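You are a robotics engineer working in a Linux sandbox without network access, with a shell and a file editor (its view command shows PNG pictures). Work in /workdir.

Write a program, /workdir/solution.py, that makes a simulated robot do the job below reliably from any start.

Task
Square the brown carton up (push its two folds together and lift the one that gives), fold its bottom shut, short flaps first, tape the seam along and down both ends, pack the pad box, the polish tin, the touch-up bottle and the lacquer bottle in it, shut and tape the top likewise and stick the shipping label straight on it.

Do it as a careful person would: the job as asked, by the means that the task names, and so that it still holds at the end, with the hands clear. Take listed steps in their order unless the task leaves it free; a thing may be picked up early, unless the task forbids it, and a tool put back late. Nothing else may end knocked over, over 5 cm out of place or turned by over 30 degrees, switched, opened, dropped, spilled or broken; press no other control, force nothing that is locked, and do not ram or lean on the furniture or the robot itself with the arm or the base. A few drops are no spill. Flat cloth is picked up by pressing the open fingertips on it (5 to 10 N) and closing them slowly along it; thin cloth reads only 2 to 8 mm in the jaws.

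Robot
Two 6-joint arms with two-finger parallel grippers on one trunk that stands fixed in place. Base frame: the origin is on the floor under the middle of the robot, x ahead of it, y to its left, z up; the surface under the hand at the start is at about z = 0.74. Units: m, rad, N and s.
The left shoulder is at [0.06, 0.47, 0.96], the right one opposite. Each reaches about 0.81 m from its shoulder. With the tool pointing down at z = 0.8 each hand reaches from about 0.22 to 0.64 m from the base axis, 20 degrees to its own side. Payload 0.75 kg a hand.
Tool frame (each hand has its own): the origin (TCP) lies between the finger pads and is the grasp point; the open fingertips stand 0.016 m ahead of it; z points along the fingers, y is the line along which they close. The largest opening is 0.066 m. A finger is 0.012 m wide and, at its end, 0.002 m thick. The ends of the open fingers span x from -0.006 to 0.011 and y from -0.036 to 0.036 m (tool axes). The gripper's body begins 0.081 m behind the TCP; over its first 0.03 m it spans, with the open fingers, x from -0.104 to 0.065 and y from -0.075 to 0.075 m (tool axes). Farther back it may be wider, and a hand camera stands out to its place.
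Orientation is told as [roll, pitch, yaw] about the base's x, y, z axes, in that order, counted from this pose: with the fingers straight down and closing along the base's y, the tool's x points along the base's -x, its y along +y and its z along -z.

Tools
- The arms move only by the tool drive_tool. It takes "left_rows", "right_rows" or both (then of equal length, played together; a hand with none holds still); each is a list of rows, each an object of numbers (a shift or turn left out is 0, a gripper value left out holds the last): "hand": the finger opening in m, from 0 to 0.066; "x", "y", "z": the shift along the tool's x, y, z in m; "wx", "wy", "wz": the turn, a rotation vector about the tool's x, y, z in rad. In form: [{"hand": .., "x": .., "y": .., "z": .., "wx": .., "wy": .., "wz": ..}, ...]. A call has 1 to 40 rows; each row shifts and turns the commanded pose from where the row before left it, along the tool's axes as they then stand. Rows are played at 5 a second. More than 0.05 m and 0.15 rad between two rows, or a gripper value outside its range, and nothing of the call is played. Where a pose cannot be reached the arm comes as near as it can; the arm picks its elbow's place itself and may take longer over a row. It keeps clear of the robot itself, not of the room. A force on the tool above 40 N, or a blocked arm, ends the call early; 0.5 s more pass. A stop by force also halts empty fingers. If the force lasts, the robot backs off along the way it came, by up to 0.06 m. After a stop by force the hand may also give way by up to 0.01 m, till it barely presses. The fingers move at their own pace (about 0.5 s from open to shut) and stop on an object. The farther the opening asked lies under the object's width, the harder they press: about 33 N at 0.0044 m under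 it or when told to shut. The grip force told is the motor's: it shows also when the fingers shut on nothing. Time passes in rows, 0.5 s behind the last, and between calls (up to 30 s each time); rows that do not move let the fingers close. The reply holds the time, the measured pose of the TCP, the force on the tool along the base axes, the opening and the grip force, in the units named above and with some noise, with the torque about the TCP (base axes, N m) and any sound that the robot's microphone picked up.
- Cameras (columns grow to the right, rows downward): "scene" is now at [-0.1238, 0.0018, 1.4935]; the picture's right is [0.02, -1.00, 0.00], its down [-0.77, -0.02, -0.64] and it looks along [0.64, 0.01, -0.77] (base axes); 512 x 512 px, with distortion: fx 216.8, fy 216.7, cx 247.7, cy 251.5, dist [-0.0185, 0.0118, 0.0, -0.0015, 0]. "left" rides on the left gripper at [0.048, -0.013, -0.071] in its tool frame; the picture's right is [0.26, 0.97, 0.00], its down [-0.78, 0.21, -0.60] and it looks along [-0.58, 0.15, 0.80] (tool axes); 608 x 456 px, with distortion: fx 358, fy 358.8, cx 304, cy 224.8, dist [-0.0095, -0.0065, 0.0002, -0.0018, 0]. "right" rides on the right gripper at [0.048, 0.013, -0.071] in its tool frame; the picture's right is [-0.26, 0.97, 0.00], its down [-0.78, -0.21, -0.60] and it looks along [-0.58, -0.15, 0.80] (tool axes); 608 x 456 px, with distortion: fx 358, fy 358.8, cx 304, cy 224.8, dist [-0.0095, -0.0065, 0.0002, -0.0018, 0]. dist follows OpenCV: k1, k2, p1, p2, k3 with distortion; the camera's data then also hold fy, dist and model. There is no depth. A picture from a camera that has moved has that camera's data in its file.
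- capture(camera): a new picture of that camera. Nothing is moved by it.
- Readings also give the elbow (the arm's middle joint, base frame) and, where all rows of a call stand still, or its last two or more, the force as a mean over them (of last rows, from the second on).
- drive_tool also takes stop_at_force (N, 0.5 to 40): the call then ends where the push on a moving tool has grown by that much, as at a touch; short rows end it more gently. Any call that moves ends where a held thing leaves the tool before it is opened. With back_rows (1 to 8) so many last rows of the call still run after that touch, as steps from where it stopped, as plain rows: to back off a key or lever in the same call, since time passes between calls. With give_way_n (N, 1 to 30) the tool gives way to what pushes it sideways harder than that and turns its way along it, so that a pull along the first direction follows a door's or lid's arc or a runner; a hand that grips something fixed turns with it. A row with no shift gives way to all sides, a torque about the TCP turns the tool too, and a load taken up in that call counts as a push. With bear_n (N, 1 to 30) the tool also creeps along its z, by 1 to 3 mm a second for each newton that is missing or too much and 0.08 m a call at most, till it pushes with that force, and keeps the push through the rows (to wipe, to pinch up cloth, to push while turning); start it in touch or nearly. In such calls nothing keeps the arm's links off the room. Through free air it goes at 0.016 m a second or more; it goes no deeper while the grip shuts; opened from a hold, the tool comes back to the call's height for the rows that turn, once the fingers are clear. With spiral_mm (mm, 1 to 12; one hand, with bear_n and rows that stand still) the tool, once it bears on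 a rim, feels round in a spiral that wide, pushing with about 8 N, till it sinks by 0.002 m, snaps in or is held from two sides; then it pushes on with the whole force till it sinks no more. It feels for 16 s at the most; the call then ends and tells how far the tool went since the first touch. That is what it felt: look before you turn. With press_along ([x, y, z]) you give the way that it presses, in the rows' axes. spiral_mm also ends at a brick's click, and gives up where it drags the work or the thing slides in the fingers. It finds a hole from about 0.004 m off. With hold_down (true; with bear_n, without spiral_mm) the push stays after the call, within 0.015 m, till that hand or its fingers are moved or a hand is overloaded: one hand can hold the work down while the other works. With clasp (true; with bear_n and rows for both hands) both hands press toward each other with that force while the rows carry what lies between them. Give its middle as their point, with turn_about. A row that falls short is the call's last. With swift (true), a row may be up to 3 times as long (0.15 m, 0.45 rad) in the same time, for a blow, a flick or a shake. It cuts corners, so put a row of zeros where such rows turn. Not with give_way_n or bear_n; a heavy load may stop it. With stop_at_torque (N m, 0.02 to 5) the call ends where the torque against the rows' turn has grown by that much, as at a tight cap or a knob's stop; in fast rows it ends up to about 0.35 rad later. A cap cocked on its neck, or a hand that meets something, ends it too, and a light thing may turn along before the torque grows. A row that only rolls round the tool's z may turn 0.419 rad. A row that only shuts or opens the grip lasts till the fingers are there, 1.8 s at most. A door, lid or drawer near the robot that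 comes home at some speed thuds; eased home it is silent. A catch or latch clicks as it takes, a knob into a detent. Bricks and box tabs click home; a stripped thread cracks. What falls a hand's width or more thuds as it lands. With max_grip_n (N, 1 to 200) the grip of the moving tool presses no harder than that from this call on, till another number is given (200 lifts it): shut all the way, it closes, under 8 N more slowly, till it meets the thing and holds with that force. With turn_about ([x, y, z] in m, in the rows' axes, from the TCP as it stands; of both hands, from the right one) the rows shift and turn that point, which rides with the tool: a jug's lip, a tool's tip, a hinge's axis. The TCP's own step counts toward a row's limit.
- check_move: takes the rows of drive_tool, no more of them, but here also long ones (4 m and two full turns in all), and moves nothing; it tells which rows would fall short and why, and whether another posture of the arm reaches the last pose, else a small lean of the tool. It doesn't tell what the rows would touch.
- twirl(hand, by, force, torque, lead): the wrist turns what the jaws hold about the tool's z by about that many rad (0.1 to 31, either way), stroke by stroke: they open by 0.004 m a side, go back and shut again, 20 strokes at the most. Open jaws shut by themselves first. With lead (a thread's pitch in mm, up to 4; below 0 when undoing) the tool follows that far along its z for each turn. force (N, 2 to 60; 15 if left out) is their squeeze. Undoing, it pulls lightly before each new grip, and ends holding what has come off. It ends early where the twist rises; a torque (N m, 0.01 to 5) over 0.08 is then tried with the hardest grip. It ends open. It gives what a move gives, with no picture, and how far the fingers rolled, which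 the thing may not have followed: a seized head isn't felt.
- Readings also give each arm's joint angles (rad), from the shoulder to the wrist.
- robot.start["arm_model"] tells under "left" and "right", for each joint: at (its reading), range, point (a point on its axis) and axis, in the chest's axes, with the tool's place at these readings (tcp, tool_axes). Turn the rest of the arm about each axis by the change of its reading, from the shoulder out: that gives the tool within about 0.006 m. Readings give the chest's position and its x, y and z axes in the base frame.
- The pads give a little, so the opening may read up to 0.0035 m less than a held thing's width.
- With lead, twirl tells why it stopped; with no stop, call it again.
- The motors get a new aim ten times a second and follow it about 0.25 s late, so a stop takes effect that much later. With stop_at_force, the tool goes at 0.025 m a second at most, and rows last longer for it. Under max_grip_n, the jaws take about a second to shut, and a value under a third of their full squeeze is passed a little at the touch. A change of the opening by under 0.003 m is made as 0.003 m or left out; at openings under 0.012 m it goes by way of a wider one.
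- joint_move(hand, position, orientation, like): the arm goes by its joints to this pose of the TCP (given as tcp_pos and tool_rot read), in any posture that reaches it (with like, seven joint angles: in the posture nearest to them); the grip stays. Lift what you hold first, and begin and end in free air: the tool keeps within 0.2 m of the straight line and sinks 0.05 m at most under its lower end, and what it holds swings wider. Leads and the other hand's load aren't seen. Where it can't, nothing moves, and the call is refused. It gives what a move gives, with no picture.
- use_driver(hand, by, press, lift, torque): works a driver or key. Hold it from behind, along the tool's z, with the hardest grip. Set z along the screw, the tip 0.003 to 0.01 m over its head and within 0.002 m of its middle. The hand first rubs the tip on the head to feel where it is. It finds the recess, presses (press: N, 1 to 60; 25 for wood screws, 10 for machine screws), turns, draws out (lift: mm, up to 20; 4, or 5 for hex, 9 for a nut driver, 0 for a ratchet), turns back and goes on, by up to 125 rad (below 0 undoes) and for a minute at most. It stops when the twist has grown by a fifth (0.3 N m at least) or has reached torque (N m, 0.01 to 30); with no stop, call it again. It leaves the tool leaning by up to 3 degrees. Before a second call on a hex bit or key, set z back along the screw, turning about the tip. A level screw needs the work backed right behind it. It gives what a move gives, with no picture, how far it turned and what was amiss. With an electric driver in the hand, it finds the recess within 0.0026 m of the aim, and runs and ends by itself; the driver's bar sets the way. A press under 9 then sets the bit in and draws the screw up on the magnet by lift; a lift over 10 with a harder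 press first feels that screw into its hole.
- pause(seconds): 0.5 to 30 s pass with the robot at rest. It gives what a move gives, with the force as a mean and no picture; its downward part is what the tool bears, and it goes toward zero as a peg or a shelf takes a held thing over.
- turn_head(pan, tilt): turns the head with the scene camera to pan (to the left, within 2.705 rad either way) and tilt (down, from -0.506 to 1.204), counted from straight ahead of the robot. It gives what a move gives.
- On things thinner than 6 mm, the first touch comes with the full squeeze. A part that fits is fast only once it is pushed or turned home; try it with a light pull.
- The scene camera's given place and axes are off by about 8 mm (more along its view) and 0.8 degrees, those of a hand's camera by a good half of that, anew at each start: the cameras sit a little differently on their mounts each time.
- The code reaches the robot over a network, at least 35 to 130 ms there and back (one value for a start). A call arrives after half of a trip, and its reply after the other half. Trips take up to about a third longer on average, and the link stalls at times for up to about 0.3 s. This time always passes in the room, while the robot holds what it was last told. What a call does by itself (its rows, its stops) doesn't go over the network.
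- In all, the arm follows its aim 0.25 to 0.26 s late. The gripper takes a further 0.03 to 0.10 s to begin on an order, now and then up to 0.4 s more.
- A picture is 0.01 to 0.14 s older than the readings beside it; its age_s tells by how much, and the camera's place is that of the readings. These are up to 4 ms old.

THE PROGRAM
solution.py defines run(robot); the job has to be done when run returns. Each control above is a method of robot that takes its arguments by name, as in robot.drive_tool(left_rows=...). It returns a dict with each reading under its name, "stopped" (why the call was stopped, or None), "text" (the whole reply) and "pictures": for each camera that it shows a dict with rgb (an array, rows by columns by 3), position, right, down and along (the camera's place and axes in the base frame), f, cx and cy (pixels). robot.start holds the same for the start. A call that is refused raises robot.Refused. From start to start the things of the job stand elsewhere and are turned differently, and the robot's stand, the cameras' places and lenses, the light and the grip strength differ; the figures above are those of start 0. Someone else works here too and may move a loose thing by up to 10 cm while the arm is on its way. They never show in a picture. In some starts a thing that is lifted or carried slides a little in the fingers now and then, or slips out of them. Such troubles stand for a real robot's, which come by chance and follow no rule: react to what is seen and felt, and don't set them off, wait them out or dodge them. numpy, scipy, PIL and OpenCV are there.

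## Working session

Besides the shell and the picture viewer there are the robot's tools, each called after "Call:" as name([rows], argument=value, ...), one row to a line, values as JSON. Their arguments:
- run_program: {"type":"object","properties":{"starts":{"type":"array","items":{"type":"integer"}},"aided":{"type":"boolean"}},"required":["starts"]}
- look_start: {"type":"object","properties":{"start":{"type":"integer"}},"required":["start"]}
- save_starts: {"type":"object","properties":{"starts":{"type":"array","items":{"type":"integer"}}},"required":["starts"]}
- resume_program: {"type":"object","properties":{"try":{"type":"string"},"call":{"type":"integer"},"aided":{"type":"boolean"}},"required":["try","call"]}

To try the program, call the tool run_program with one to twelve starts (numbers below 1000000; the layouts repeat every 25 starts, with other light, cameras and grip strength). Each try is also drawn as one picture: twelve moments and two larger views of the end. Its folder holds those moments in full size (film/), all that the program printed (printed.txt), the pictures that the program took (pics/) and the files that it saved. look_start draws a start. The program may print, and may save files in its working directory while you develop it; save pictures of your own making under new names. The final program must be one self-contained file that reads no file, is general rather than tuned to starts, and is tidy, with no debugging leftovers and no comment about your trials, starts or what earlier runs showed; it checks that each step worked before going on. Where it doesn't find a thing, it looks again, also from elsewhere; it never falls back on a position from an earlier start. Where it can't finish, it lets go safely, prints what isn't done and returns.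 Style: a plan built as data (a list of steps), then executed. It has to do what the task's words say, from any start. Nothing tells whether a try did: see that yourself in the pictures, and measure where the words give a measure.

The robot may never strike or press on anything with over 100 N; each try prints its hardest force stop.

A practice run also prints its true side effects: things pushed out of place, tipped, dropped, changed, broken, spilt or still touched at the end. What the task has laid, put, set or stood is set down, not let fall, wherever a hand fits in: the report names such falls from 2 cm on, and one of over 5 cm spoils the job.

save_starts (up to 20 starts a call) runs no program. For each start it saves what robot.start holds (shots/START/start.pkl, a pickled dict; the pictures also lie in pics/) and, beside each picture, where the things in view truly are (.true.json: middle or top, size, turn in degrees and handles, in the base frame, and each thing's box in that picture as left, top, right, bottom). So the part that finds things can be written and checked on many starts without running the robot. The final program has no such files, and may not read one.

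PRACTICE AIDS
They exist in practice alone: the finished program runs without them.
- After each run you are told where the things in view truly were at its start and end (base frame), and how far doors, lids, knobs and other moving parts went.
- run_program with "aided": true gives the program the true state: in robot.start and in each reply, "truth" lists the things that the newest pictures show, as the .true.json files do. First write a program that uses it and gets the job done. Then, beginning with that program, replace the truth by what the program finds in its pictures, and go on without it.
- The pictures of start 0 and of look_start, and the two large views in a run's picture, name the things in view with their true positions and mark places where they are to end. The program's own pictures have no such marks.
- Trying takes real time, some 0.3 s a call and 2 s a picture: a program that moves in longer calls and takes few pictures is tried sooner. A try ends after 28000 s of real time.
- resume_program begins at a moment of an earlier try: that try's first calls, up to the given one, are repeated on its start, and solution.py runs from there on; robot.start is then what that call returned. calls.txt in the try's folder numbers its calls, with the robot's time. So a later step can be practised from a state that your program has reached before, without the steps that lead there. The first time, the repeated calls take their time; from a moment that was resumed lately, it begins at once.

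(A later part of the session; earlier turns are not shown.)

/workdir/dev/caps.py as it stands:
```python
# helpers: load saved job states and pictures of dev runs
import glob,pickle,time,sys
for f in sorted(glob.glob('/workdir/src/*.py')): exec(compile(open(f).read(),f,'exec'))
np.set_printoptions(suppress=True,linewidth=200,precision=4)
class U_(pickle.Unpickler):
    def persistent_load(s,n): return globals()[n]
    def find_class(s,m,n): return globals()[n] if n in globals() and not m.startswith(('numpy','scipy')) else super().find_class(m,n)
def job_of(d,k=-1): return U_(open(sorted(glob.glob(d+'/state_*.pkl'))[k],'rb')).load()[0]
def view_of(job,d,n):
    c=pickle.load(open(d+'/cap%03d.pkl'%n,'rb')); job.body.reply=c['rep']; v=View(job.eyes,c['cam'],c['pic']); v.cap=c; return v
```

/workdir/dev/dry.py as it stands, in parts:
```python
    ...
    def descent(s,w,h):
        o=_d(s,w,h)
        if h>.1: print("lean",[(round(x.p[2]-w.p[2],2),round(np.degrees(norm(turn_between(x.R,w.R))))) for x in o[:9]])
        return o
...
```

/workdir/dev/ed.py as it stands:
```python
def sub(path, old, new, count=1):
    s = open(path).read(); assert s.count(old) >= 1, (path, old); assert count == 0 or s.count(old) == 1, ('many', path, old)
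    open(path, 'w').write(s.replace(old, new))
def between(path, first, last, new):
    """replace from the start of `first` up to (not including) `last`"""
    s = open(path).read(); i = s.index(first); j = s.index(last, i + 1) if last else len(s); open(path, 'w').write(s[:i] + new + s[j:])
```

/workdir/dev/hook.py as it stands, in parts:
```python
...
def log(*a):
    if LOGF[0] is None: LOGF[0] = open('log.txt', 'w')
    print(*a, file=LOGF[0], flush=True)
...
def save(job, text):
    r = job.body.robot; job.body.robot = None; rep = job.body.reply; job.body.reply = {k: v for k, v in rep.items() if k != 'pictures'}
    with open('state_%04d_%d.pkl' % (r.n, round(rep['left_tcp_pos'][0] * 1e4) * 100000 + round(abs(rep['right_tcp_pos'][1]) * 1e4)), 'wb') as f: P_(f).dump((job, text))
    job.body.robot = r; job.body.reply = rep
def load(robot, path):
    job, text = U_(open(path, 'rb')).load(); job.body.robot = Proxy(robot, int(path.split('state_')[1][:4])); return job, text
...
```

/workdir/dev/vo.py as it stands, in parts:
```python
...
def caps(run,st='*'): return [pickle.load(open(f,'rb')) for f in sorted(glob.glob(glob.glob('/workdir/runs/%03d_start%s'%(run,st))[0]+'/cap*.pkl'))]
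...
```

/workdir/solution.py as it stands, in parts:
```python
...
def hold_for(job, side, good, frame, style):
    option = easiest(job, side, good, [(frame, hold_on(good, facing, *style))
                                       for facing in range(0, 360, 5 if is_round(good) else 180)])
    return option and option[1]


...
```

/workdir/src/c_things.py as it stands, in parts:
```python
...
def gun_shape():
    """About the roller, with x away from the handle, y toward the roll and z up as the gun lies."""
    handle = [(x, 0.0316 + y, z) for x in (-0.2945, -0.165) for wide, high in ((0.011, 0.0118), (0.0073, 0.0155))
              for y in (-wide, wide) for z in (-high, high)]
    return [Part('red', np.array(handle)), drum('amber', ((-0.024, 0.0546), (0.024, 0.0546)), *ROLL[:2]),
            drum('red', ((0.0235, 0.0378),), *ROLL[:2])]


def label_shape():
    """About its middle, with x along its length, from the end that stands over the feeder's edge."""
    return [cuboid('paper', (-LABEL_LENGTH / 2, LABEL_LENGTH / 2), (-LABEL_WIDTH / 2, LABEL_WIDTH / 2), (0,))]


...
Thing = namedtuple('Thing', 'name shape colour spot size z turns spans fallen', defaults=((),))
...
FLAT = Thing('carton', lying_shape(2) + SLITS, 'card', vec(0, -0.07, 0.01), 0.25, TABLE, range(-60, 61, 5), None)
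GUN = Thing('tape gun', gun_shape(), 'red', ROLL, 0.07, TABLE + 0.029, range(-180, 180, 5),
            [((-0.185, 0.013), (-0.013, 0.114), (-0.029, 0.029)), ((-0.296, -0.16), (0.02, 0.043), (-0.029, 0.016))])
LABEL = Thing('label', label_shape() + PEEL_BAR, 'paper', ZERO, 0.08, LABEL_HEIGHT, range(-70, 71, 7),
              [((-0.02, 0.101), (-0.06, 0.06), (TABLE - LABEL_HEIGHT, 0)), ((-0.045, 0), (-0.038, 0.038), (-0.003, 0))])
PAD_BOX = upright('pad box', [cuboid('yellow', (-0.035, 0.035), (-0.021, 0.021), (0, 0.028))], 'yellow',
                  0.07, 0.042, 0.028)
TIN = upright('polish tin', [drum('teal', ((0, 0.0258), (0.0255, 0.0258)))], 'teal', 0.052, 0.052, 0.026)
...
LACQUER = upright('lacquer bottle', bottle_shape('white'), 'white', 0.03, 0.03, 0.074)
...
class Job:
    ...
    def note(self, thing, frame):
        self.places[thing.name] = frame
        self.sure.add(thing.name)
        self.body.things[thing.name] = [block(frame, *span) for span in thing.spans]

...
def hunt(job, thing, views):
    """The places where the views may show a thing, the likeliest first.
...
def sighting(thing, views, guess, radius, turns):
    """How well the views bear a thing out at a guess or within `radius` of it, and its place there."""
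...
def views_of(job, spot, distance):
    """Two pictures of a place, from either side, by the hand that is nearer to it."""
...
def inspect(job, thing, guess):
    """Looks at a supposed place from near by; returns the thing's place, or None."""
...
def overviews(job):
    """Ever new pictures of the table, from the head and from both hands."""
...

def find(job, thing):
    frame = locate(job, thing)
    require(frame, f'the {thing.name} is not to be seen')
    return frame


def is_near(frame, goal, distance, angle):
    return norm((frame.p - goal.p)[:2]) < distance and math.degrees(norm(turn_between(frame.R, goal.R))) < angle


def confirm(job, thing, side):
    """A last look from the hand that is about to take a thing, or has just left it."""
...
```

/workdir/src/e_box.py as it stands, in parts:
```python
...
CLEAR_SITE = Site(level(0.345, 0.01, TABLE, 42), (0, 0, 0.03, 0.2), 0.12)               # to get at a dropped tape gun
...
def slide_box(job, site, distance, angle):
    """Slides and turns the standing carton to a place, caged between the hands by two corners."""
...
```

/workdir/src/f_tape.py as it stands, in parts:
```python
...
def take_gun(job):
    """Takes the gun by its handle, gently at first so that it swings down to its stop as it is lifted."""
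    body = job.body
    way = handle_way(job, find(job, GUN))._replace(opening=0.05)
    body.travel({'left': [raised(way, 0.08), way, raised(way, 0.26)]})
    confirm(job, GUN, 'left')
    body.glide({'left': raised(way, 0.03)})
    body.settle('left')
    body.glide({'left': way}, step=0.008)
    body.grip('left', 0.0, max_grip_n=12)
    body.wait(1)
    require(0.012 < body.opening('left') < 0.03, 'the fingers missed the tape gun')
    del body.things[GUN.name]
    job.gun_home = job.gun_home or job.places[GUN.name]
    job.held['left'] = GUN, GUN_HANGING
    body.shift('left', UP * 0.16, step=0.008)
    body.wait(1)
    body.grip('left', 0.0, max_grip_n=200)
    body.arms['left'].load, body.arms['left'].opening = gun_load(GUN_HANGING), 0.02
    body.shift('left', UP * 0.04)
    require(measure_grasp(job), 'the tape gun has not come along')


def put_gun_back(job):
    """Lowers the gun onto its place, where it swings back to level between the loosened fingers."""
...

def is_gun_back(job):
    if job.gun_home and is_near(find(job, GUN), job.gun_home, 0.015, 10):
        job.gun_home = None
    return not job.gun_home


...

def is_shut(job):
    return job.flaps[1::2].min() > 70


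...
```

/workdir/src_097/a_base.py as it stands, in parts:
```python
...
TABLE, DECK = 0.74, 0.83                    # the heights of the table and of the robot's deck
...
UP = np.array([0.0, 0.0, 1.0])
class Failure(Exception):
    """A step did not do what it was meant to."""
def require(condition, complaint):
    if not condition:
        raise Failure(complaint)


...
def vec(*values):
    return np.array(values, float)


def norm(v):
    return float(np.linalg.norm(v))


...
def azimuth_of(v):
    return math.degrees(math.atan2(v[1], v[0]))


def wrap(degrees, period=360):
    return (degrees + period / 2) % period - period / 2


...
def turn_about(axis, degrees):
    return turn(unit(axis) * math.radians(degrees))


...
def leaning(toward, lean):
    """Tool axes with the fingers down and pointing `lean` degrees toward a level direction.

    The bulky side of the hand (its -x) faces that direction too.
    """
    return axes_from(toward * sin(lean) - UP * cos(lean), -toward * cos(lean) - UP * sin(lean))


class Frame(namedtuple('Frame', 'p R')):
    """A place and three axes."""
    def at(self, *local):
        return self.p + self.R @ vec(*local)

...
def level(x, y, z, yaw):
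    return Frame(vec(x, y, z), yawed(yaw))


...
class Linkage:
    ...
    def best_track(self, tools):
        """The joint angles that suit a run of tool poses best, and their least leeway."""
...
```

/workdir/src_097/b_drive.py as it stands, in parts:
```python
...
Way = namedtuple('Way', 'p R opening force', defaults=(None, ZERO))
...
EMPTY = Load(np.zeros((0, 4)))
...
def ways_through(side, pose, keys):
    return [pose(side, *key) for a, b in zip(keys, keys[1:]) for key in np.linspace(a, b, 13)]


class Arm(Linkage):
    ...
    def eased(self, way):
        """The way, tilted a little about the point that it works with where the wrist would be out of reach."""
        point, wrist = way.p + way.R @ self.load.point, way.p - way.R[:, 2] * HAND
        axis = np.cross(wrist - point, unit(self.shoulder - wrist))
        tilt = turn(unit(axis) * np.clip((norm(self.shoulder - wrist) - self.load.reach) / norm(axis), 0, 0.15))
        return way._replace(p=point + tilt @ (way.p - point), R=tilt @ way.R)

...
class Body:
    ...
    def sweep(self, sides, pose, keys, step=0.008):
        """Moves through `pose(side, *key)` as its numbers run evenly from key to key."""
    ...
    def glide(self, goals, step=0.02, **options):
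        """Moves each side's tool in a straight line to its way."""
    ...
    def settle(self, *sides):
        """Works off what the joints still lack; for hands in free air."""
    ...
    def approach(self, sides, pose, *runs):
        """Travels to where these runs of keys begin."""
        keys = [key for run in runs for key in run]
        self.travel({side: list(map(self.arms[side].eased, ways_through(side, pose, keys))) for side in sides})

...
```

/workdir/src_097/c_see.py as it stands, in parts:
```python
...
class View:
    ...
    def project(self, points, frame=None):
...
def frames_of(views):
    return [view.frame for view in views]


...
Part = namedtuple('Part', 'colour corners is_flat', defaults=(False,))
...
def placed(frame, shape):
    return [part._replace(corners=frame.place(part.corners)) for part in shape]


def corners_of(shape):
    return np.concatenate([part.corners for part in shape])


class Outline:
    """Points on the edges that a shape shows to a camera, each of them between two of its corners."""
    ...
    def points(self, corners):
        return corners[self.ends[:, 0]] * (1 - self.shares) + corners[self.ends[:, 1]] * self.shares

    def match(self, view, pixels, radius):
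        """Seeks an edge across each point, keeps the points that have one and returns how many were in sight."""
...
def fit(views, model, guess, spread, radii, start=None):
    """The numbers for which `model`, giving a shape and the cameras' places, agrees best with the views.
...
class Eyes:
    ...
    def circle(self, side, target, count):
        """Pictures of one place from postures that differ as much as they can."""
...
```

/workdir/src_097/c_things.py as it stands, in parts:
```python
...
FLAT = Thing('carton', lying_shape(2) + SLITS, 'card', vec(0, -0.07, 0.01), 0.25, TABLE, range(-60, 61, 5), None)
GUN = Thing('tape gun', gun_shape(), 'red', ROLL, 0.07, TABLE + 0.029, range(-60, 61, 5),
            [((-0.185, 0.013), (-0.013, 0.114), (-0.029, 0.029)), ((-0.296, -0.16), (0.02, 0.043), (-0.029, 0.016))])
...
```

View /tmp/a.png

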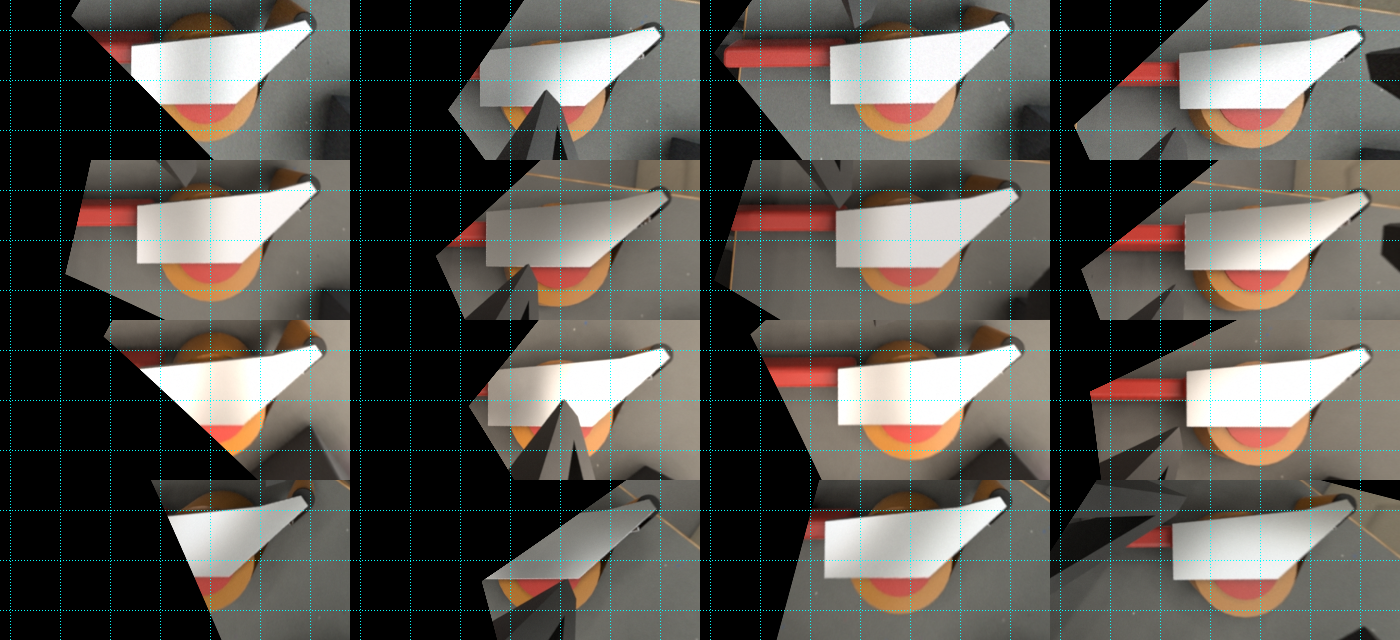

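```bash
cd /workdir && export OMP_NUM_THREADS=1 OPENBLAS_NUM_THREADS=1; python - <<'E'
exec(open('dev/ed.py').read())
sub('src/c_things.py','''def label_shape():''','''def overturned_gun_shape():
    """The gun with its plate up, in a level frame about the roller."""
    plate = [(x, y, -0.029) for x, y in ((-0.177, 0.019), (-0.177, 0.076), (-0.073, 0.076), (0.004, 0.001))]
    rest = Frame(UP * 0.007, turn_about((0, 1, 0), -3.7) @ turn_about((1, 0, 0), 180))
    return placed(rest, gun_shape()[:2] + [Part('white', np.array(plate), True)])


def label_shape():''')
sub('src/c_things.py','''LABEL = Thing('label',''','''OVERTURNED_GUN = GUN._replace(shape=overturned_gun_shape(), spot=vec(-0.24, -0.0316, 0),
                              spans=[(xs, np.negative(ys), zs) for xs, ys, zs in GUN.spans])
LABEL = Thing('label',''')
E
cat > /tmp/p.py <<'E'
exec(open('/workdir/dev/caps.py').read())
for s in (115,116,118,121,122,123,114):
    d='/workdir/runs/098_start%d'%s; job=job_of(d); L=open(d+'/log.txt').read().split('\n')
    import re
    k=0
    for l in L:
        m=re.match(r'\s+(meas|hunt) #\d+ c(\d+) (inspect<locate )?tape gun',l)
        if not m or int(m[2])<110: continue
        k+=1
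        if k>6: break
        n=int(m[2]); cnt=2
        if m[1]=='hunt' and pickle.load(open(d+'/cap%03d.pkl'%(n-1),'rb'))['tag'].startswith('overviews'): cnt=3
        vs=[view_of(job,d,i) for i in range(n-cnt,n)]; t=[x for v in vs for x in v.cap['truth'] if 'gun' in x['name']]
        if not t: continue
        c,h=vec(*t[0]['centre']),vec(*t[0]['handles'][0]); over=t[0]['tilt']>150; yaw=azimuth_of(c-h)+np.degrees(np.arctan2(.017,.093))*(1 if over else -1)
        F=level(*h[:2],GUN.z,yaw)*level(.2345,.0335 if over else -.0335,0,0); o=[]
        for th in (OVERTURNED_GUN,GUN):
            for g in hunt(job,th,vs)[:2]:
                sup,f=sighting(th,vs,g,.035,range(-21,22,3)); o.append('%s %.2f err%s y%.1f'%('UO'[th is OVERTURNED_GUN],sup,np.round((f.at(-.2345,-.0335 if th is OVERTURNED_GUN else .0335,0)-h)[:2]*1e3),wrap(f.yaw-yaw)))
        print(s,m[1],n,cnt,'tilt',t[0]['tilt'],'|',' ; '.join(o),flush=True)
E
python /tmp/p.py
```

```text
115 meas 113 2 tilt 0 | O 0.58 err[12.  0.] y179.1 ; O 0.69 err[-15.  -0.] y178.4 ; U 0.85 err[-0. -0.] y-0.9 ; U 0.62 err[29. -3.] y179.3
115 meas 125 2 tilt 176 | O 0.36 err[-2. -3.] y1.3 ; O 0.18 err[180.  -7.] y173.3 ; U 0.34 err[ 130. -141.] y70.0
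115 hunt 127 2 tilt 175 | O 0.52 err[-2. -5.] y1.1 ; U 0.39 err[ 202. -127.] y103.3
115 meas 129 2 tilt 176 | O 0.53 err[-3. -3.] y1.1 ; U 0.34 err[249. -76.] y134.3
115 hunt 132 3 tilt 176 | O 0.68 err[-2. -7.] y1.9 ; U 0.36 err[ -3. -20.] y-14.9
115 meas 134 2 tilt 174 | O 0.54 err[-3. -5.] y0.7 ; U 0.36 err[244. -89.] y131.9
116 meas 116 2 tilt 0 | O 0.65 err[16.  0.] y178.4 ; U 0.84 err[ 6. -1.] y-0.7 ; U 0.16 err[-83.  -5.] y1.6
116 meas 128 2 tilt 0 | O 0.73 err[18.  0.] y180.0 ; U 0.83 err[ 6. -0.] y-1.1 ; U 0.25 err[84. -2.] y179.1
116 meas 207 2 tilt 0 | O 0.70 err[18.  1.] y177.7 ; U 0.83 err[ 7. -0.] y-1.1 ; U 0.18 err[-83.  -4.] y0.7
116 meas 219 2 tilt 176 | O 0.44 err[ 4. -2.] y1.0 ; U 0.25 err[ 99. 114.] y-90.3
116 hunt 221 2 tilt 176 | O 0.58 err[ 4. -2.] y0.3 ; U 0.38 err[ 128. -147.] y68.6
116 meas 223 2 tilt 175 | O 0.56 err[ 3. -4.] y1.0 ; U 0.32 err[270. -25.] y160.5
118 meas 118 2 tilt 0 | O 0.58 err[20.  1.] y-178.0 ; U 0.87 err[8. 2.] y-1.2
118 meas 125 2 tilt 176 | O 0.47 err[6. 4.] y-0.4 ; U 0.28 err[ 132. -150.] y71.1
118 hunt 127 2 tilt 176 | O 0.57 err[ 6. -1.] y1.4 ; U 0.40 err[  99. -143.] y57.6
118 meas 129 2 tilt 176 | O 0.53 err[ 4. -1.] y1.1 ; U 0.34 err[257. -78.] y139.3
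118 hunt 132 3 tilt 174 | O 0.59 err[ 5. -7.] y1.9 ; O 0.28 err[ 424. -622.] y91.3 ; U 0.37 err[ 6. -3.] y-22.4
118 meas 134 2 tilt 176 | O 0.49 err[ 4. -1.] y0.7 ; U 0.30 err[262. -65.] y146.6
121 meas 121 2 tilt 176 | O 0.22 err[144.  70.] y173.1 ; U 0.36 err[-21.  59.] y-49.1
121 hunt 123 2 tilt 176 | O 0.52 err[-7. -3.] y1.8 ; U 0.45 err[ 95. -76.] y35.4
121 meas 125 2 tilt 176 | O 0.45 err[-11.   0.] y-0.2 ; U 0.40 err[-17.  26.] y-35.2
121 hunt 128 3 tilt 176 | O 0.81 err[-7. -5.] y1.5 ; O 0.25 err[99. 14.] y178.8 ; U 0.48 err[-20.  34.] y-39.0
121 meas 130 2 tilt 176 | O 0.45 err[-11.  -1.] y0.5 ; U 0.42 err[240.  19.] y116.6
121 hunt 133 3 tilt 176 | O 0.87 err[-10.  -5.] y0.7 ; U 0.50 err[-21.  34.] y-39.5
122 meas 119 2 tilt 0 | O 0.60 err[14.  2.] y179.9 ; U 0.89 err[2. 2.] y-0.4 ; U 0.48 err[35. -1.] y-179.7
122 meas 198 2 tilt 0 | O 0.60 err[14.  2.] y-179.8 ; U 0.88 err[2. 2.] y-0.3
122 meas 210 2 tilt 90 | 
122 hunt 212 2 tilt 90 | O 0.46 err[-11. -11.] y-169.5
122 hunt 215 3 tilt 90 | 
122 hunt 218 3 tilt 90 | O 0.19 err[56. 30.] y31.6
123 meas 121 2 tilt 0 | O 0.72 err[-26.   8.] y-179.2 ; O 0.52 err[5. 9.] y-179.2 ; U 0.87 err[-7.  9.] y0.5 ; U 0.67 err[13.  6.] y-179.0
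123 meas 206 2 tilt 0 | O 0.76 err[-19.   8.] y-179.3 ; U 0.77 err[252.  65.] y177.7 ; U 0.30 err[-53.   6.] y1.1
123 meas 213 2 tilt 0 | O 0.16 err[-63.  45.] y-19.3 ; U 0.74 err[-6. 11.] y-0.0
123 hunt 215 2 tilt 0 | O 0.25 err[-4. 11.] y24.5 ; O 0.29 err[-13.  60.] y179.7 ; U 0.75 err[-8.  8.] y-1.0
123 meas 217 2 tilt 0 | O 0.30 err[-4. 22.] y179.2 ; U 0.81 err[-4.  9.] y-0.1
123 meas 225 2 tilt 0 | O 0.22 err[0. 1.] y179.9 ; O 0.20 err[-10.  55.] y178.3 ; U 0.82 err[-4. 10.] y-0.2
114 meas 119 2 tilt 0 | O 0.67 err[7. 3.] y-179.3 ; O 0.68 err[7. 3.] y-179.2 ; U 0.82 err[-4.  2.] y0.0 ; U 0.84 err[ 7. -1.] y-179.3
114 meas 198 2 tilt 0 | O 0.63 err[6. 2.] y178.5 ; O 0.73 err[-20.   2.] y179.7 ; U 0.77 err[-4.  2.] y0.0 ; U 0.77 err[-4.  2.] y0.0
114 meas 204 2 tilt 0 | O 0.67 err[8. 2.] y-179.1 ; U 0.86 err[-4.  3.] y-0.7
114 meas 206 2 tilt 0 | O 0.63 err[9. 2.] y-178.6 ; O 0.27 err[  2. -31.] y37.2 ; U 0.88 err[-4.  4.] y-0.8
114 meas 210 2 tilt 0 | U 0.90 err[-3.  3.] y-0.3
114 meas 222 2 tilt 0 | O 0.68 err[-28.   1.] y-180.0 ; O 0.48 err[1. 3.] y-179.6 ; U 0.83 err[-4.  2.] y-0.2 ; U 0.82 err[-4.  2.] y-0.2
```

```bash
cd /workdir && export OMP_NUM_THREADS=1 OPENBLAS_NUM_THREADS=1; cat > /tmp/p.py <<'E'
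exec(open('/workdir/dev/caps.py').read())
from PIL import Image
ims=[]
for s,ns in ((115,(125,126,127,128)),(116,(219,220,221,222)),(118,(125,126,127,128)),(121,(121,122,123,124))):
    d='/workdir/runs/098_start%d'%s; job=job_of(d); vs=[view_of(job,d,n) for n in ns]
    g=hunt(job,OVERTURNED_GUN,vs)[0]
    def model(v):
        plate=[(x,y,-.029+v[13]) for x,y in np.array(((-0.177, 0.019), (-0.177, 0.076), (-0.073, 0.076), (0.004, 0.001)))+v[3:11].reshape(4,2)]
        rest=Frame(UP*(.007+v[12]),turn_about((0,1,0),-3.7+v[11])@turn_about((1,0,0),180+v[14]))
        return placed(g*level(*v[:2],0,v[2])*rest,gun_shape()[:2]+[Part('white',np.array(plate),True)]),frames_of(vs)
    r=fit(vs,model,np.zeros(15),[.01,.01,5]+[.01]*8+[3,.005,.005,5],(.012,.006,.003,.002))
    print(s,'%.2f'%r.support,r.seen,r.values[3:11]*1e3,r.values[11:])
    for v in vs[1:3]:
        im=v.cap['pic']['rgb'].copy(); sh=model(r.values)[0]; o=Outline(v,sh,v.frame,5)
        for p in v.project(o.points(corners_of(sh))).astype(int): cv2.circle(im,tuple(map(int,p)),1,(0,255,0),-1)
        ims.append(cv2.resize(im,(400,300)))
Image.fromarray(np.vstack([np.hstack(ims[:4]),np.hstack(ims[4:])])).save('/tmp/a.png')
E
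python /tmp/p.py
```

```text
115 0.65 786 [-3.6555 -2.4958 -3.4891 -2.5617 -0.9046 -1.5948 11.0142 -2.7275] [ 1.1104 -0.0056  0.0019 -2.589 ]
116 0.56 847 [-4.7826 -2.5005 -4.1177 -4.3093  1.977  -3.4037  5.2835 -4.4366] [ 1.3766 -0.0035 -0.0009 -0.1062]
118 0.57 812 [-3.657  -2.7361 -3.644  -4.0654 -1.2425 -1.5104  6.6545 -2.529 ] [ 1.3768 -0.0019  0.      0.2461]
121 0.81 684 [-2.5761 -3.2165 -3.0606 -2.2494 -1.4547 -1.0066  8.8855 -1.7068] [ 0.138  -0.0038  0.0013 -1.0243]
```

View /tmp/a.png

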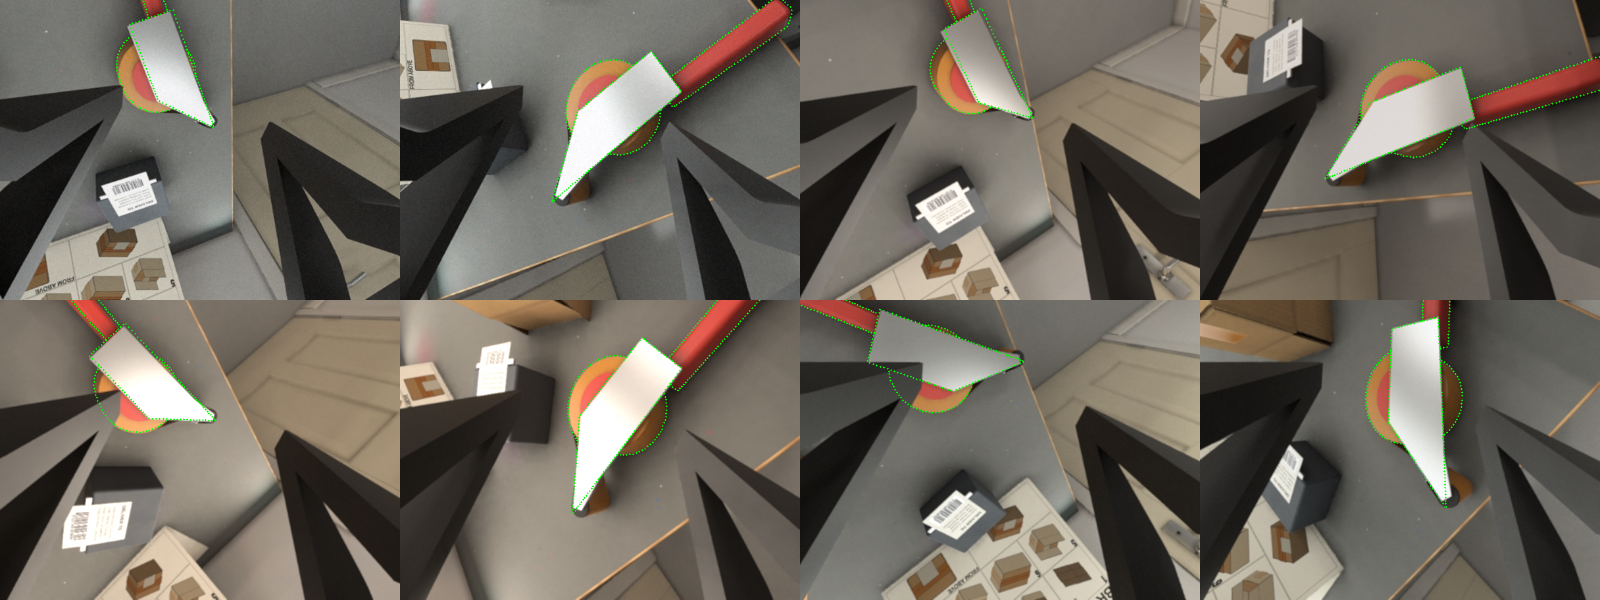

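```bash
cd /workdir && grep -n -B14 -A22 "force on the tool" runs/098_start119/log.txt | cut -c1-210 | head -60; grep -n -B6 -A8 "fingers missed" runs/098_start116/log.txt | cut -c1-200; grep -h "force on the tool" runs/08[79]_*/log.txt runs/09*/log.txt | grep FAIL | cut -c1-200
```

```text
16-   meas #107 c34 measure_good<inspect touch-up bottle pose2 sup 0.11 seen 170 (570 195 755) y-50 err (-10 3 -22) y0.0 tilt 0
17-   meas #114 c36 inspect<locate pad box pose0 sup 1.00 seen 135 (528 -111 740) y65 err (-3 -3 0) y-0.1 tilt 0
18-   meas #120 c38 inspect<locate lacquer bottle pose0 sup 0.71 seen 185 (598 -131 740) y0 err (-3 -4 0) y0.0 tilt 0
19-   meas #120 c38 measure_good<inspect lacquer bottle pose2 sup 0.16 seen 173 (591 -177 755) y80 err (-4 -13 -22) y0.0 tilt 0
20-   meas #126 c40 inspect<locate polish tin pose0 sup 0.98 seen 104 (597 -247 740) y0 err (-5 -5 0) y0.0 tilt 0
21-## set the goods aside #126 c40 t=213
22-   carry polish tin right lean 9 (597 -247 740) -> (559 -496 740)
23-   meas #129 c41 confirm<pick_good polish tin pose0 sup 0.98 seen 87 (598 -247 740) y0 err (-4 -5 0) y0.0 tilt 0
24-   meas #148 c42 confirm<carry polish tin pose0 sup 0.97 seen 94 (559 -498 740) y-18 err (-7 -5 0) y0.0 tilt 0
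25-   carry pad box right lean 29 (528 -111 740) -> (541 -608 740)
26-   meas #151 c43 confirm<pick_good pad box pose0 sup 0.96 seen 82 (527 -112 740) y65 err (-4 -4 0) y-0.4 tilt 0
27-   meas #170 c44 confirm<carry pad box pose0 sup 0.95 seen 79 (543 -608 740) y4 err (-11 -5 0) y0.2 tilt 0
28-   carry lacquer bottle right lean 9 (598 -131 740) -> (497 -712 740)
29-   meas #173 c45 confirm<pick_good lacquer bottle pose0 sup 0.72 seen 140 (598 -131 740) y0 err (-3 -4 0) y0.0 tilt 0
30:   > #178 stopped in row 6 (right hand): the force on the tool passed its limit at 40 N (the readings are from after the stop); the commanded pose is now the measured one | play_<pick_good
31:   FAIL #178 c45 stopped in row 6 (right hand): the force on the tool passed its limit at 40 N (the readings are from after the @ set_goods_aside>move_toward_parking>carry>carry>pick_good>play_
32-   LET GO #178 c45 t=292
33-   FAIL check #184 c45
34-   carry lacquer bottle right lean 19 (598 -131 740) -> (497 -712 740)
35-   meas #187 c46 confirm<pick_good lacquer bottle pose0 sup 0.76 seen 123 (598 -131 740) y0 err (-3 -4 0) y0.0 tilt 0
36-   meas #203 c47 confirm<carry lacquer bottle pose0 sup 0.71 seen 119 (494 -713 740) y-58 err (-11 -5 0) y0.0 tilt 0
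37-   carry touch-up bottle left lean 9 (601 162 740) -> (401 48 752)
38-   meas #206 c48 confirm<pick_good touch-up bottle pose0 sup 0.81 seen 134 (602 162 740) y0 err (-2 -1 0) y0.0 tilt 0
39-   meas #223 c49 confirm<carry touch-up bottle pose0 sup 0.87 seen 133 (401 49 752) y-29 err (-1 -1 0) y0.0 tilt 0
40-   carry touch-up bottle right lean 9 (401 49 752) -> (432 -805 740)
41-   meas #227 c50 confirm<pick_good touch-up bottle pose0 sup 0.84 seen 141 (401 48 752) y-29 err (-1 -2 0) y0.0 tilt 0
42-   meas #245 c51 confirm<carry touch-up bottle pose0 sup 0.81 seen 138 (432 -806 740) y-132 err (-11 -4 0) y0.0 tilt 0
43-## end #245 c51 t=408
28-   carry lacquer bottle right lean 39 (560 25 740) -> (497 -712 740)
29-   meas #173 c45 confirm<pick_good lacquer bottle pose0 sup 0.71 seen 113 (560 26 740) y0 err (3 -3 0) y0.0 tilt 0
30-   meas #193 c46 confirm<carry lacquer bottle pose0 sup 0.57 seen 105 (497 -712 740) y0 err (-3 -4 0) y0.0 tilt 0
31-   carry polish tin left lean 39 (668 149 740) -> (386 73 752)
32-   meas #196 c47 confirm<pick_good polish tin pose0 sup 1.00 seen 71 (670 149 740) y0 err (6 -5 0) y0.0 tilt 0
33-   MOVED #196-197 polish_tin [0.664, 0.154, 0.753] 105.0 -> [0.618, 0.195, 0.753] 104.0 tilt 0 play_<pick_good<carry
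34:   FAIL #202 c47 the fingers missed the polish tin @ set_goods_aside>move_toward_parking>carry>carry>pick_good
35-   LET GO #202 c47 t=349
36-   FAIL check #205 c47
37-   meas #211 c49 inspect<locate polish tin pose0 sup 0.08 seen 101 (659 188 740) y0 err (41 -7 0) y0.0 tilt 0
38-   meas #211 c49 measure_good<inspect polish tin pose2 sup 0.12 seen 98 (657 204 766) y-78 err (41 -4 13) y0.0 tilt 0
39-   hunt #217 c51 polish tin (622 192) y0 (586 178) y0 | true (618 195 740) y104
40-   meas #223 c53 inspect<locate polish tin pose0 sup 0.58 seen 100 (622 191 740) y0 err (4 -4 0) y0.0 tilt 0
41-   meas #223 c53 measure_good<inspect polish tin pose2 sup 0.34 seen 99 (624 192 766) y-171 err (-7 -5 13) y0.0 tilt 0
42-   carry polish tin left lean 40 (622 191 740) -> (386 73 752)
   FAIL #761 c204 stopped in row 33 (left hand): the force on the tool passed its limit at 40 N (the readings are from after the @ tape_seam>lay_tape>approach_carton>approach>travel
   FAIL #776 c204 stopped in row 3 (left hand): the force on the tool passed its limit at 40 N (the readings are from after the  @ is_taped>look>look_at_standing>look_at_carton>look_at_carton>watch>go
   FAIL #788 c204 stopped in row 4 (left hand): the force on the tool passed its limit at 40 N (the readings are from after the  @ is_taped>look>look_at_standing>look_at_carton>look_at_carton>watch>go
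   FAIL #800 c204 stopped in row 3 (left hand): the force on the tool passed its limit at 40 N (the readings are from after the  @ is_taped>look>look_at_standing>look_at_carton>look_at_carton>watch>go
   FAIL #280 c72 stopped in row 5 (right hand): the force on the tool passed its limit at 40 N (the readings are from after the @ square_carton>crack_carton>feel_table>sweep
   FAIL #178 c45 stopped in row 6 (right hand): the force on the tool passed its limit at 40 N (the readings are from after the @ set_goods_aside>move_toward_parking>carry>carry>pick_good>play_
```

```bash
cd /workdir && export OMP_NUM_THREADS=1 OPENBLAS_NUM_THREADS=1; cat > /tmp/p.py <<'E'
exec(open('/workdir/dev/caps.py').read())
import re
rows=[]
for d in sorted(glob.glob('/workdir/runs/08[79]_start*'))+sorted(glob.glob('/workdir/runs/098_start*')):
    job=job_of(d,2); L=open(d+'/log.txt').read().split('\n')
    for i,l in enumerate(L):
        m=re.match(r'\s+carry (.*) (left|right) lean (\d+) \((\S+) (\S+) (\S+)\)',l)
        if not m: continue
        n=re.search(r' c(\d+) confirm<pick',L[i+1]) or re.search(r' c(\d+) confirm<pick',L[i+2])
        if not n: continue
        c=pickle.load(open(d+'/cap%03d.pkl'%(int(n[1])-1),'rb')); s=m[2]; r=c['rep']
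        rows.append((r[s+'_joint angles'][3],norm(r[s+'_ft_force']),d[-8:],m[1],s,m[3]))
rows.sort()
for r in rows[:22]: print('%.2f %.0f'%r[:2],*r[2:])
A=np.array([r[:2] for r in rows])
for lo,hi in ((0,.4),(.4,.5),(.5,.6),(.6,.8),(.8,1.2),(1.2,3)):
    k=(A[:,0]>=lo)&(A[:,0]<hi); print(lo,hi,k.sum(),k.any() and (A[k,1].mean().round(1),A[k,1].max().round(1)))
E
python /tmp/p.py; grep -n "carry\|lean" runs/098_start119/log.txt | head -3; python - <<'E'
exec(open('/workdir/dev/caps.py').read())
job=job_of('/workdir/runs/098_start119',2); arm=job.body.arms['right']
job.body.things.pop(PAD_BOX.name); job.body.things.pop(TIN.name)
for lean in (10,20,30):
    h=hold_for(job,'right',LACQUER,job.places[LACQUER.name],(lean,)); tr,l=arm.best_track(descent(arm,Way(*(job.places[LACQUER.name]*h)),.06,1)); print(lean,np.array(tr)[:,2],l)
E
```

```text
0.47 22 _start69 lacquer bottle right 9
0.49 19 _start71 lacquer bottle right 9
0.50 23 start121 lacquer bottle right 9
0.52 26 _start67 pad box right 0
0.55 22 start119 lacquer bottle right 9
0.59 17 _start66 polish tin right 9
0.61 5 start116 polish tin right 9
0.63 8 start123 lacquer bottle right 9
0.64 24 _start52 lacquer bottle right 9
0.66 25 start116 pad box right 0
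0.68 5 _start66 pad box right 0
0.70 13 start119 touch-up bottle right 9
0.71 25 start114 polish tin right 9
0.71 4 _start53 lacquer bottle right 19
0.71 22 _start63 touch-up bottle left 9
0.72 14 _start53 touch-up bottle right 19
0.73 6 _start69 touch-up bottle right 9
0.74 20 _start64 polish tin right 9
0.74 19 _start53 polish tin right 9
0.75 18 _start53 pad box left 12
0.76 20 start119 touch-up bottle left 9
0.77 21 _start69 touch-up bottle left 9
0 0.4 0 False
0.4 0.5 3 (np.float64(21.7), np.float64(23.3))
0.5 0.6 3 (np.float64(21.8), np.float64(26.2))
0.6 0.8 21 (np.float64(15.5), np.float64(24.8))
0.8 1.2 72 (np.float64(14.6), np.float64(21.6))
1.2 3 58 (np.float64(9.6), np.float64(18.3))
22:   carry polish tin right lean 9 (597 -247 740) -> (559 -496 740)
24:   meas #148 c42 confirm<carry polish tin pose0 sup 0.97 seen 94 (559 -498 740) y-18 err (-7 -5 0) y0.0 tilt 0
25:   carry pad box right lean 29 (528 -111 740) -> (541 -608 740)
10 [0.5145 0.5126 0.5082 0.5017 0.4931 0.4829 0.4712 0.4587 0.4462 0.4366] 0.038277856205543914
20 [1.0463 1.0338 1.0205 1.0065 0.9921 0.9774 0.9629 0.9489 0.9362 0.9272] 0.26701361422071457
30 [1.3524 1.3337 1.3146 1.2952 1.2756 1.2562 1.2374 1.2195 1.2037 1.1925] 0.3698444949330716
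```

```bash
cd /workdir && export OMP_NUM_THREADS=1 OPENBLAS_NUM_THREADS=1; python - <<'E'
exec(open('dev/ed.py').read())
T='src/c_things.py'; F='src/f_tape.py'; P='src/i_plan.py'
sub(T,'TABLE + 0.029, range(-180, 180, 5),','TABLE + 0.029, range(-60, 61, 5),')
sub(T,'''((-0.177, 0.019), (-0.177, 0.076), (-0.073, 0.076), (0.004, 0.001))]
    rest = Frame(UP * 0.007, turn_about((0, 1, 0), -3.7)''','''((-0.1805, 0.0163), (-0.1805, 0.0727), (-0.0735, 0.074), (0.012, -0.002))]
    rest = Frame(UP * 0.0035, turn_about((0, 1, 0), -2.7)''')
sub(T,'''OVERTURNED_GUN = GUN._replace(shape=overturned_gun_shape(), spot=vec(-0.24, -0.0316, 0),
                              spans=[(xs, np.negative(ys), zs) for xs, ys, zs in GUN.spans])
''','''DROPPED_GUN = GUN._replace(turns=range(0, 360, 5))
OVERTURNED_GUN = DROPPED_GUN._replace(shape=overturned_gun_shape(), spot=vec(-0.24, -0.0316, 0),
                                      spans=[(xs, np.negative(ys), zs) for xs, ys, zs in GUN.spans])
''')
sub(T,'''        find(job, thing)
    del job.body.things['unknown']''','''        find(job, thing)
    job.gun_home = job.places[GUN.name]
    del job.body.things['unknown']''')
sub(F,'''    job.gun_home = job.gun_home or job.places[GUN.name]
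''','')
between(F,'def is_gun_back(job):','def is_shut(job):','''def dropped_gun_in(job, views):
    """Which way up the views show the gun, and where; or None."""
    options = [(*sighting(gun, views, guess, 0.02, (0,)), gun)
               for gun in (DROPPED_GUN, OVERTURNED_GUN) for guess in hunt(job, gun, views)[:1]]
    support, frame, gun = max(options, key=lambda option: option[0], default=(0, None, None))
    return (gun, frame) if support > 0.45 else None


def find_dropped_gun(job):
    for views in overviews(job):
        rough = dropped_gun_in(job, views)
        if found := rough and dropped_gun_in(job, views_of(job, rough[1].at(-0.15, 0, 0), 0.4)):
            job.note(*found)
            return found
    raise Failure('the tape gun is not to be seen')


# The end of the handle as the gun is lifted by it and laid down again: along the gun, over the table, and the lean.
TAIL_DOWN = [(-0.25, 0.1, -20), (-0.25, 0.05, -20), (-0.25, 0.024, -20)]
TAIL_UP = [TAIL_DOWN[-1], (-0.24, 0.1, -15), (-0.2, 0.19, -5), (-0.14, 0.3, 0)]
TAIL_SLANT = [(-0.08, 0.3, 0), (-0.08, 0.275, 35), (-0.147, 0.245, 30)]
TAIL_BACK = [TAIL_SLANT[-1], (-0.195, 0.22, 20), (-0.25, 0.17, 0), (-0.265, 0.1, -15), (-0.25, 0.033, -20)]


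def tail_pose(place, face):
    """The fingers on the end of the handle of a gun that lies right side up (1) or overturned (-1)."""
    def pose(_, along, height, lean):
        R = place.R @ leaning(vec(-face, 0, 0), -face * lean)
        return Way(place.at(along, face * 0.0316, height + TABLE - GUN.z), R)
    return pose


def lift_gun_by_tail(job):
    """Takes the overturned gun so that it hangs straight down, and can be laid on its other side."""
    body = job.body
    body.approach(['left'], tail_pose(job.places[GUN.name], -1), TAIL_DOWN, TAIL_UP)
    pose = tail_pose(confirm(job, OVERTURNED_GUN, 'left'), -1)
    body.glide({'left': pose('left', *TAIL_DOWN[1])._replace(opening=0.05)})
    body.settle('left')
    body.sweep(['left'], pose, TAIL_DOWN[1:])
    grip_handle(job, OVERTURNED_GUN, GUN_DANGLING)
    body.sweep(['left'], pose, TAIL_UP)
    tighten_grip(job)


def lay_gun_down(job):
    """Lays the dangling gun right side up, at about its place."""
    def merit(place):
        keys = TAIL_SLANT + TAIL_BACK[1:]
        return min(0.1, arm.best_track([arm.eased(way) for way in ways_through('left', tail_pose(place, 1), keys)])[1])

    body, arm, home = job.body, job.body.arms['left'], job.gun_home
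    place = max((level(0.54, home.p[1], GUN.z, yaw) for yaw in (0, 6, -6, 12, -12, 18, -18)), key=merit)
    pose = tail_pose(place, 1)
    body.approach(['left'], pose, TAIL_SLANT, TAIL_BACK)
    body.sweep(['left'], pose, TAIL_SLANT, step=0.006)
    arm.load = EMPTY
    body.sweep(['left'], pose, TAIL_BACK)
    release_handle(job, place)


def is_gun_back(job):
    frame = inspect(job, GUN, job.gun_home)
    if frame:
        job.note(GUN, frame)
    return frame is not None and is_near(frame, job.gun_home, 0.03, 15)


def return_gun(job):
    """Takes a gun that has slipped from the hand back to its place; the carton makes way for that."""
    if not is_gun_back(job):
        gun, frame = find_dropped_gun(job)
        require(frame.at(*gun.spot)[1] > job.carton.p[1], 'the tape gun is out of reach')
        slide_box(job, CLEAR_SITE, 0.02, 10)
        job.body.rest('right')
        if gun is OVERTURNED_GUN:
            lift_gun_by_tail(job)
            lay_gun_down(job)
        take_gun(job)
        put_gun_back(job)


def is_shut(job):''')
E
cat dev/ed.py; grep -n "def is_shut" -A3 src/f_tape.py
```

```text
def sub(path, old, new, count=1):
    s = open(path).read(); assert s.count(old) >= 1, (path, old); assert count == 0 or s.count(old) == 1, ('many', path, old)
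    open(path, 'w').write(s.replace(old, new))
def between(path, first, last, new):
    """replace from the start of `first` up to (not including) `last`"""
    s = open(path).read(); i = s.index(first); j = s.index(last, i + 1) if last else len(s); open(path, 'w').write(s[:i] + new + s[j:])
248:def is_shut(job):def is_shut(job):
249-    return job.flaps[1::2].min() > 70
250-
251-
```

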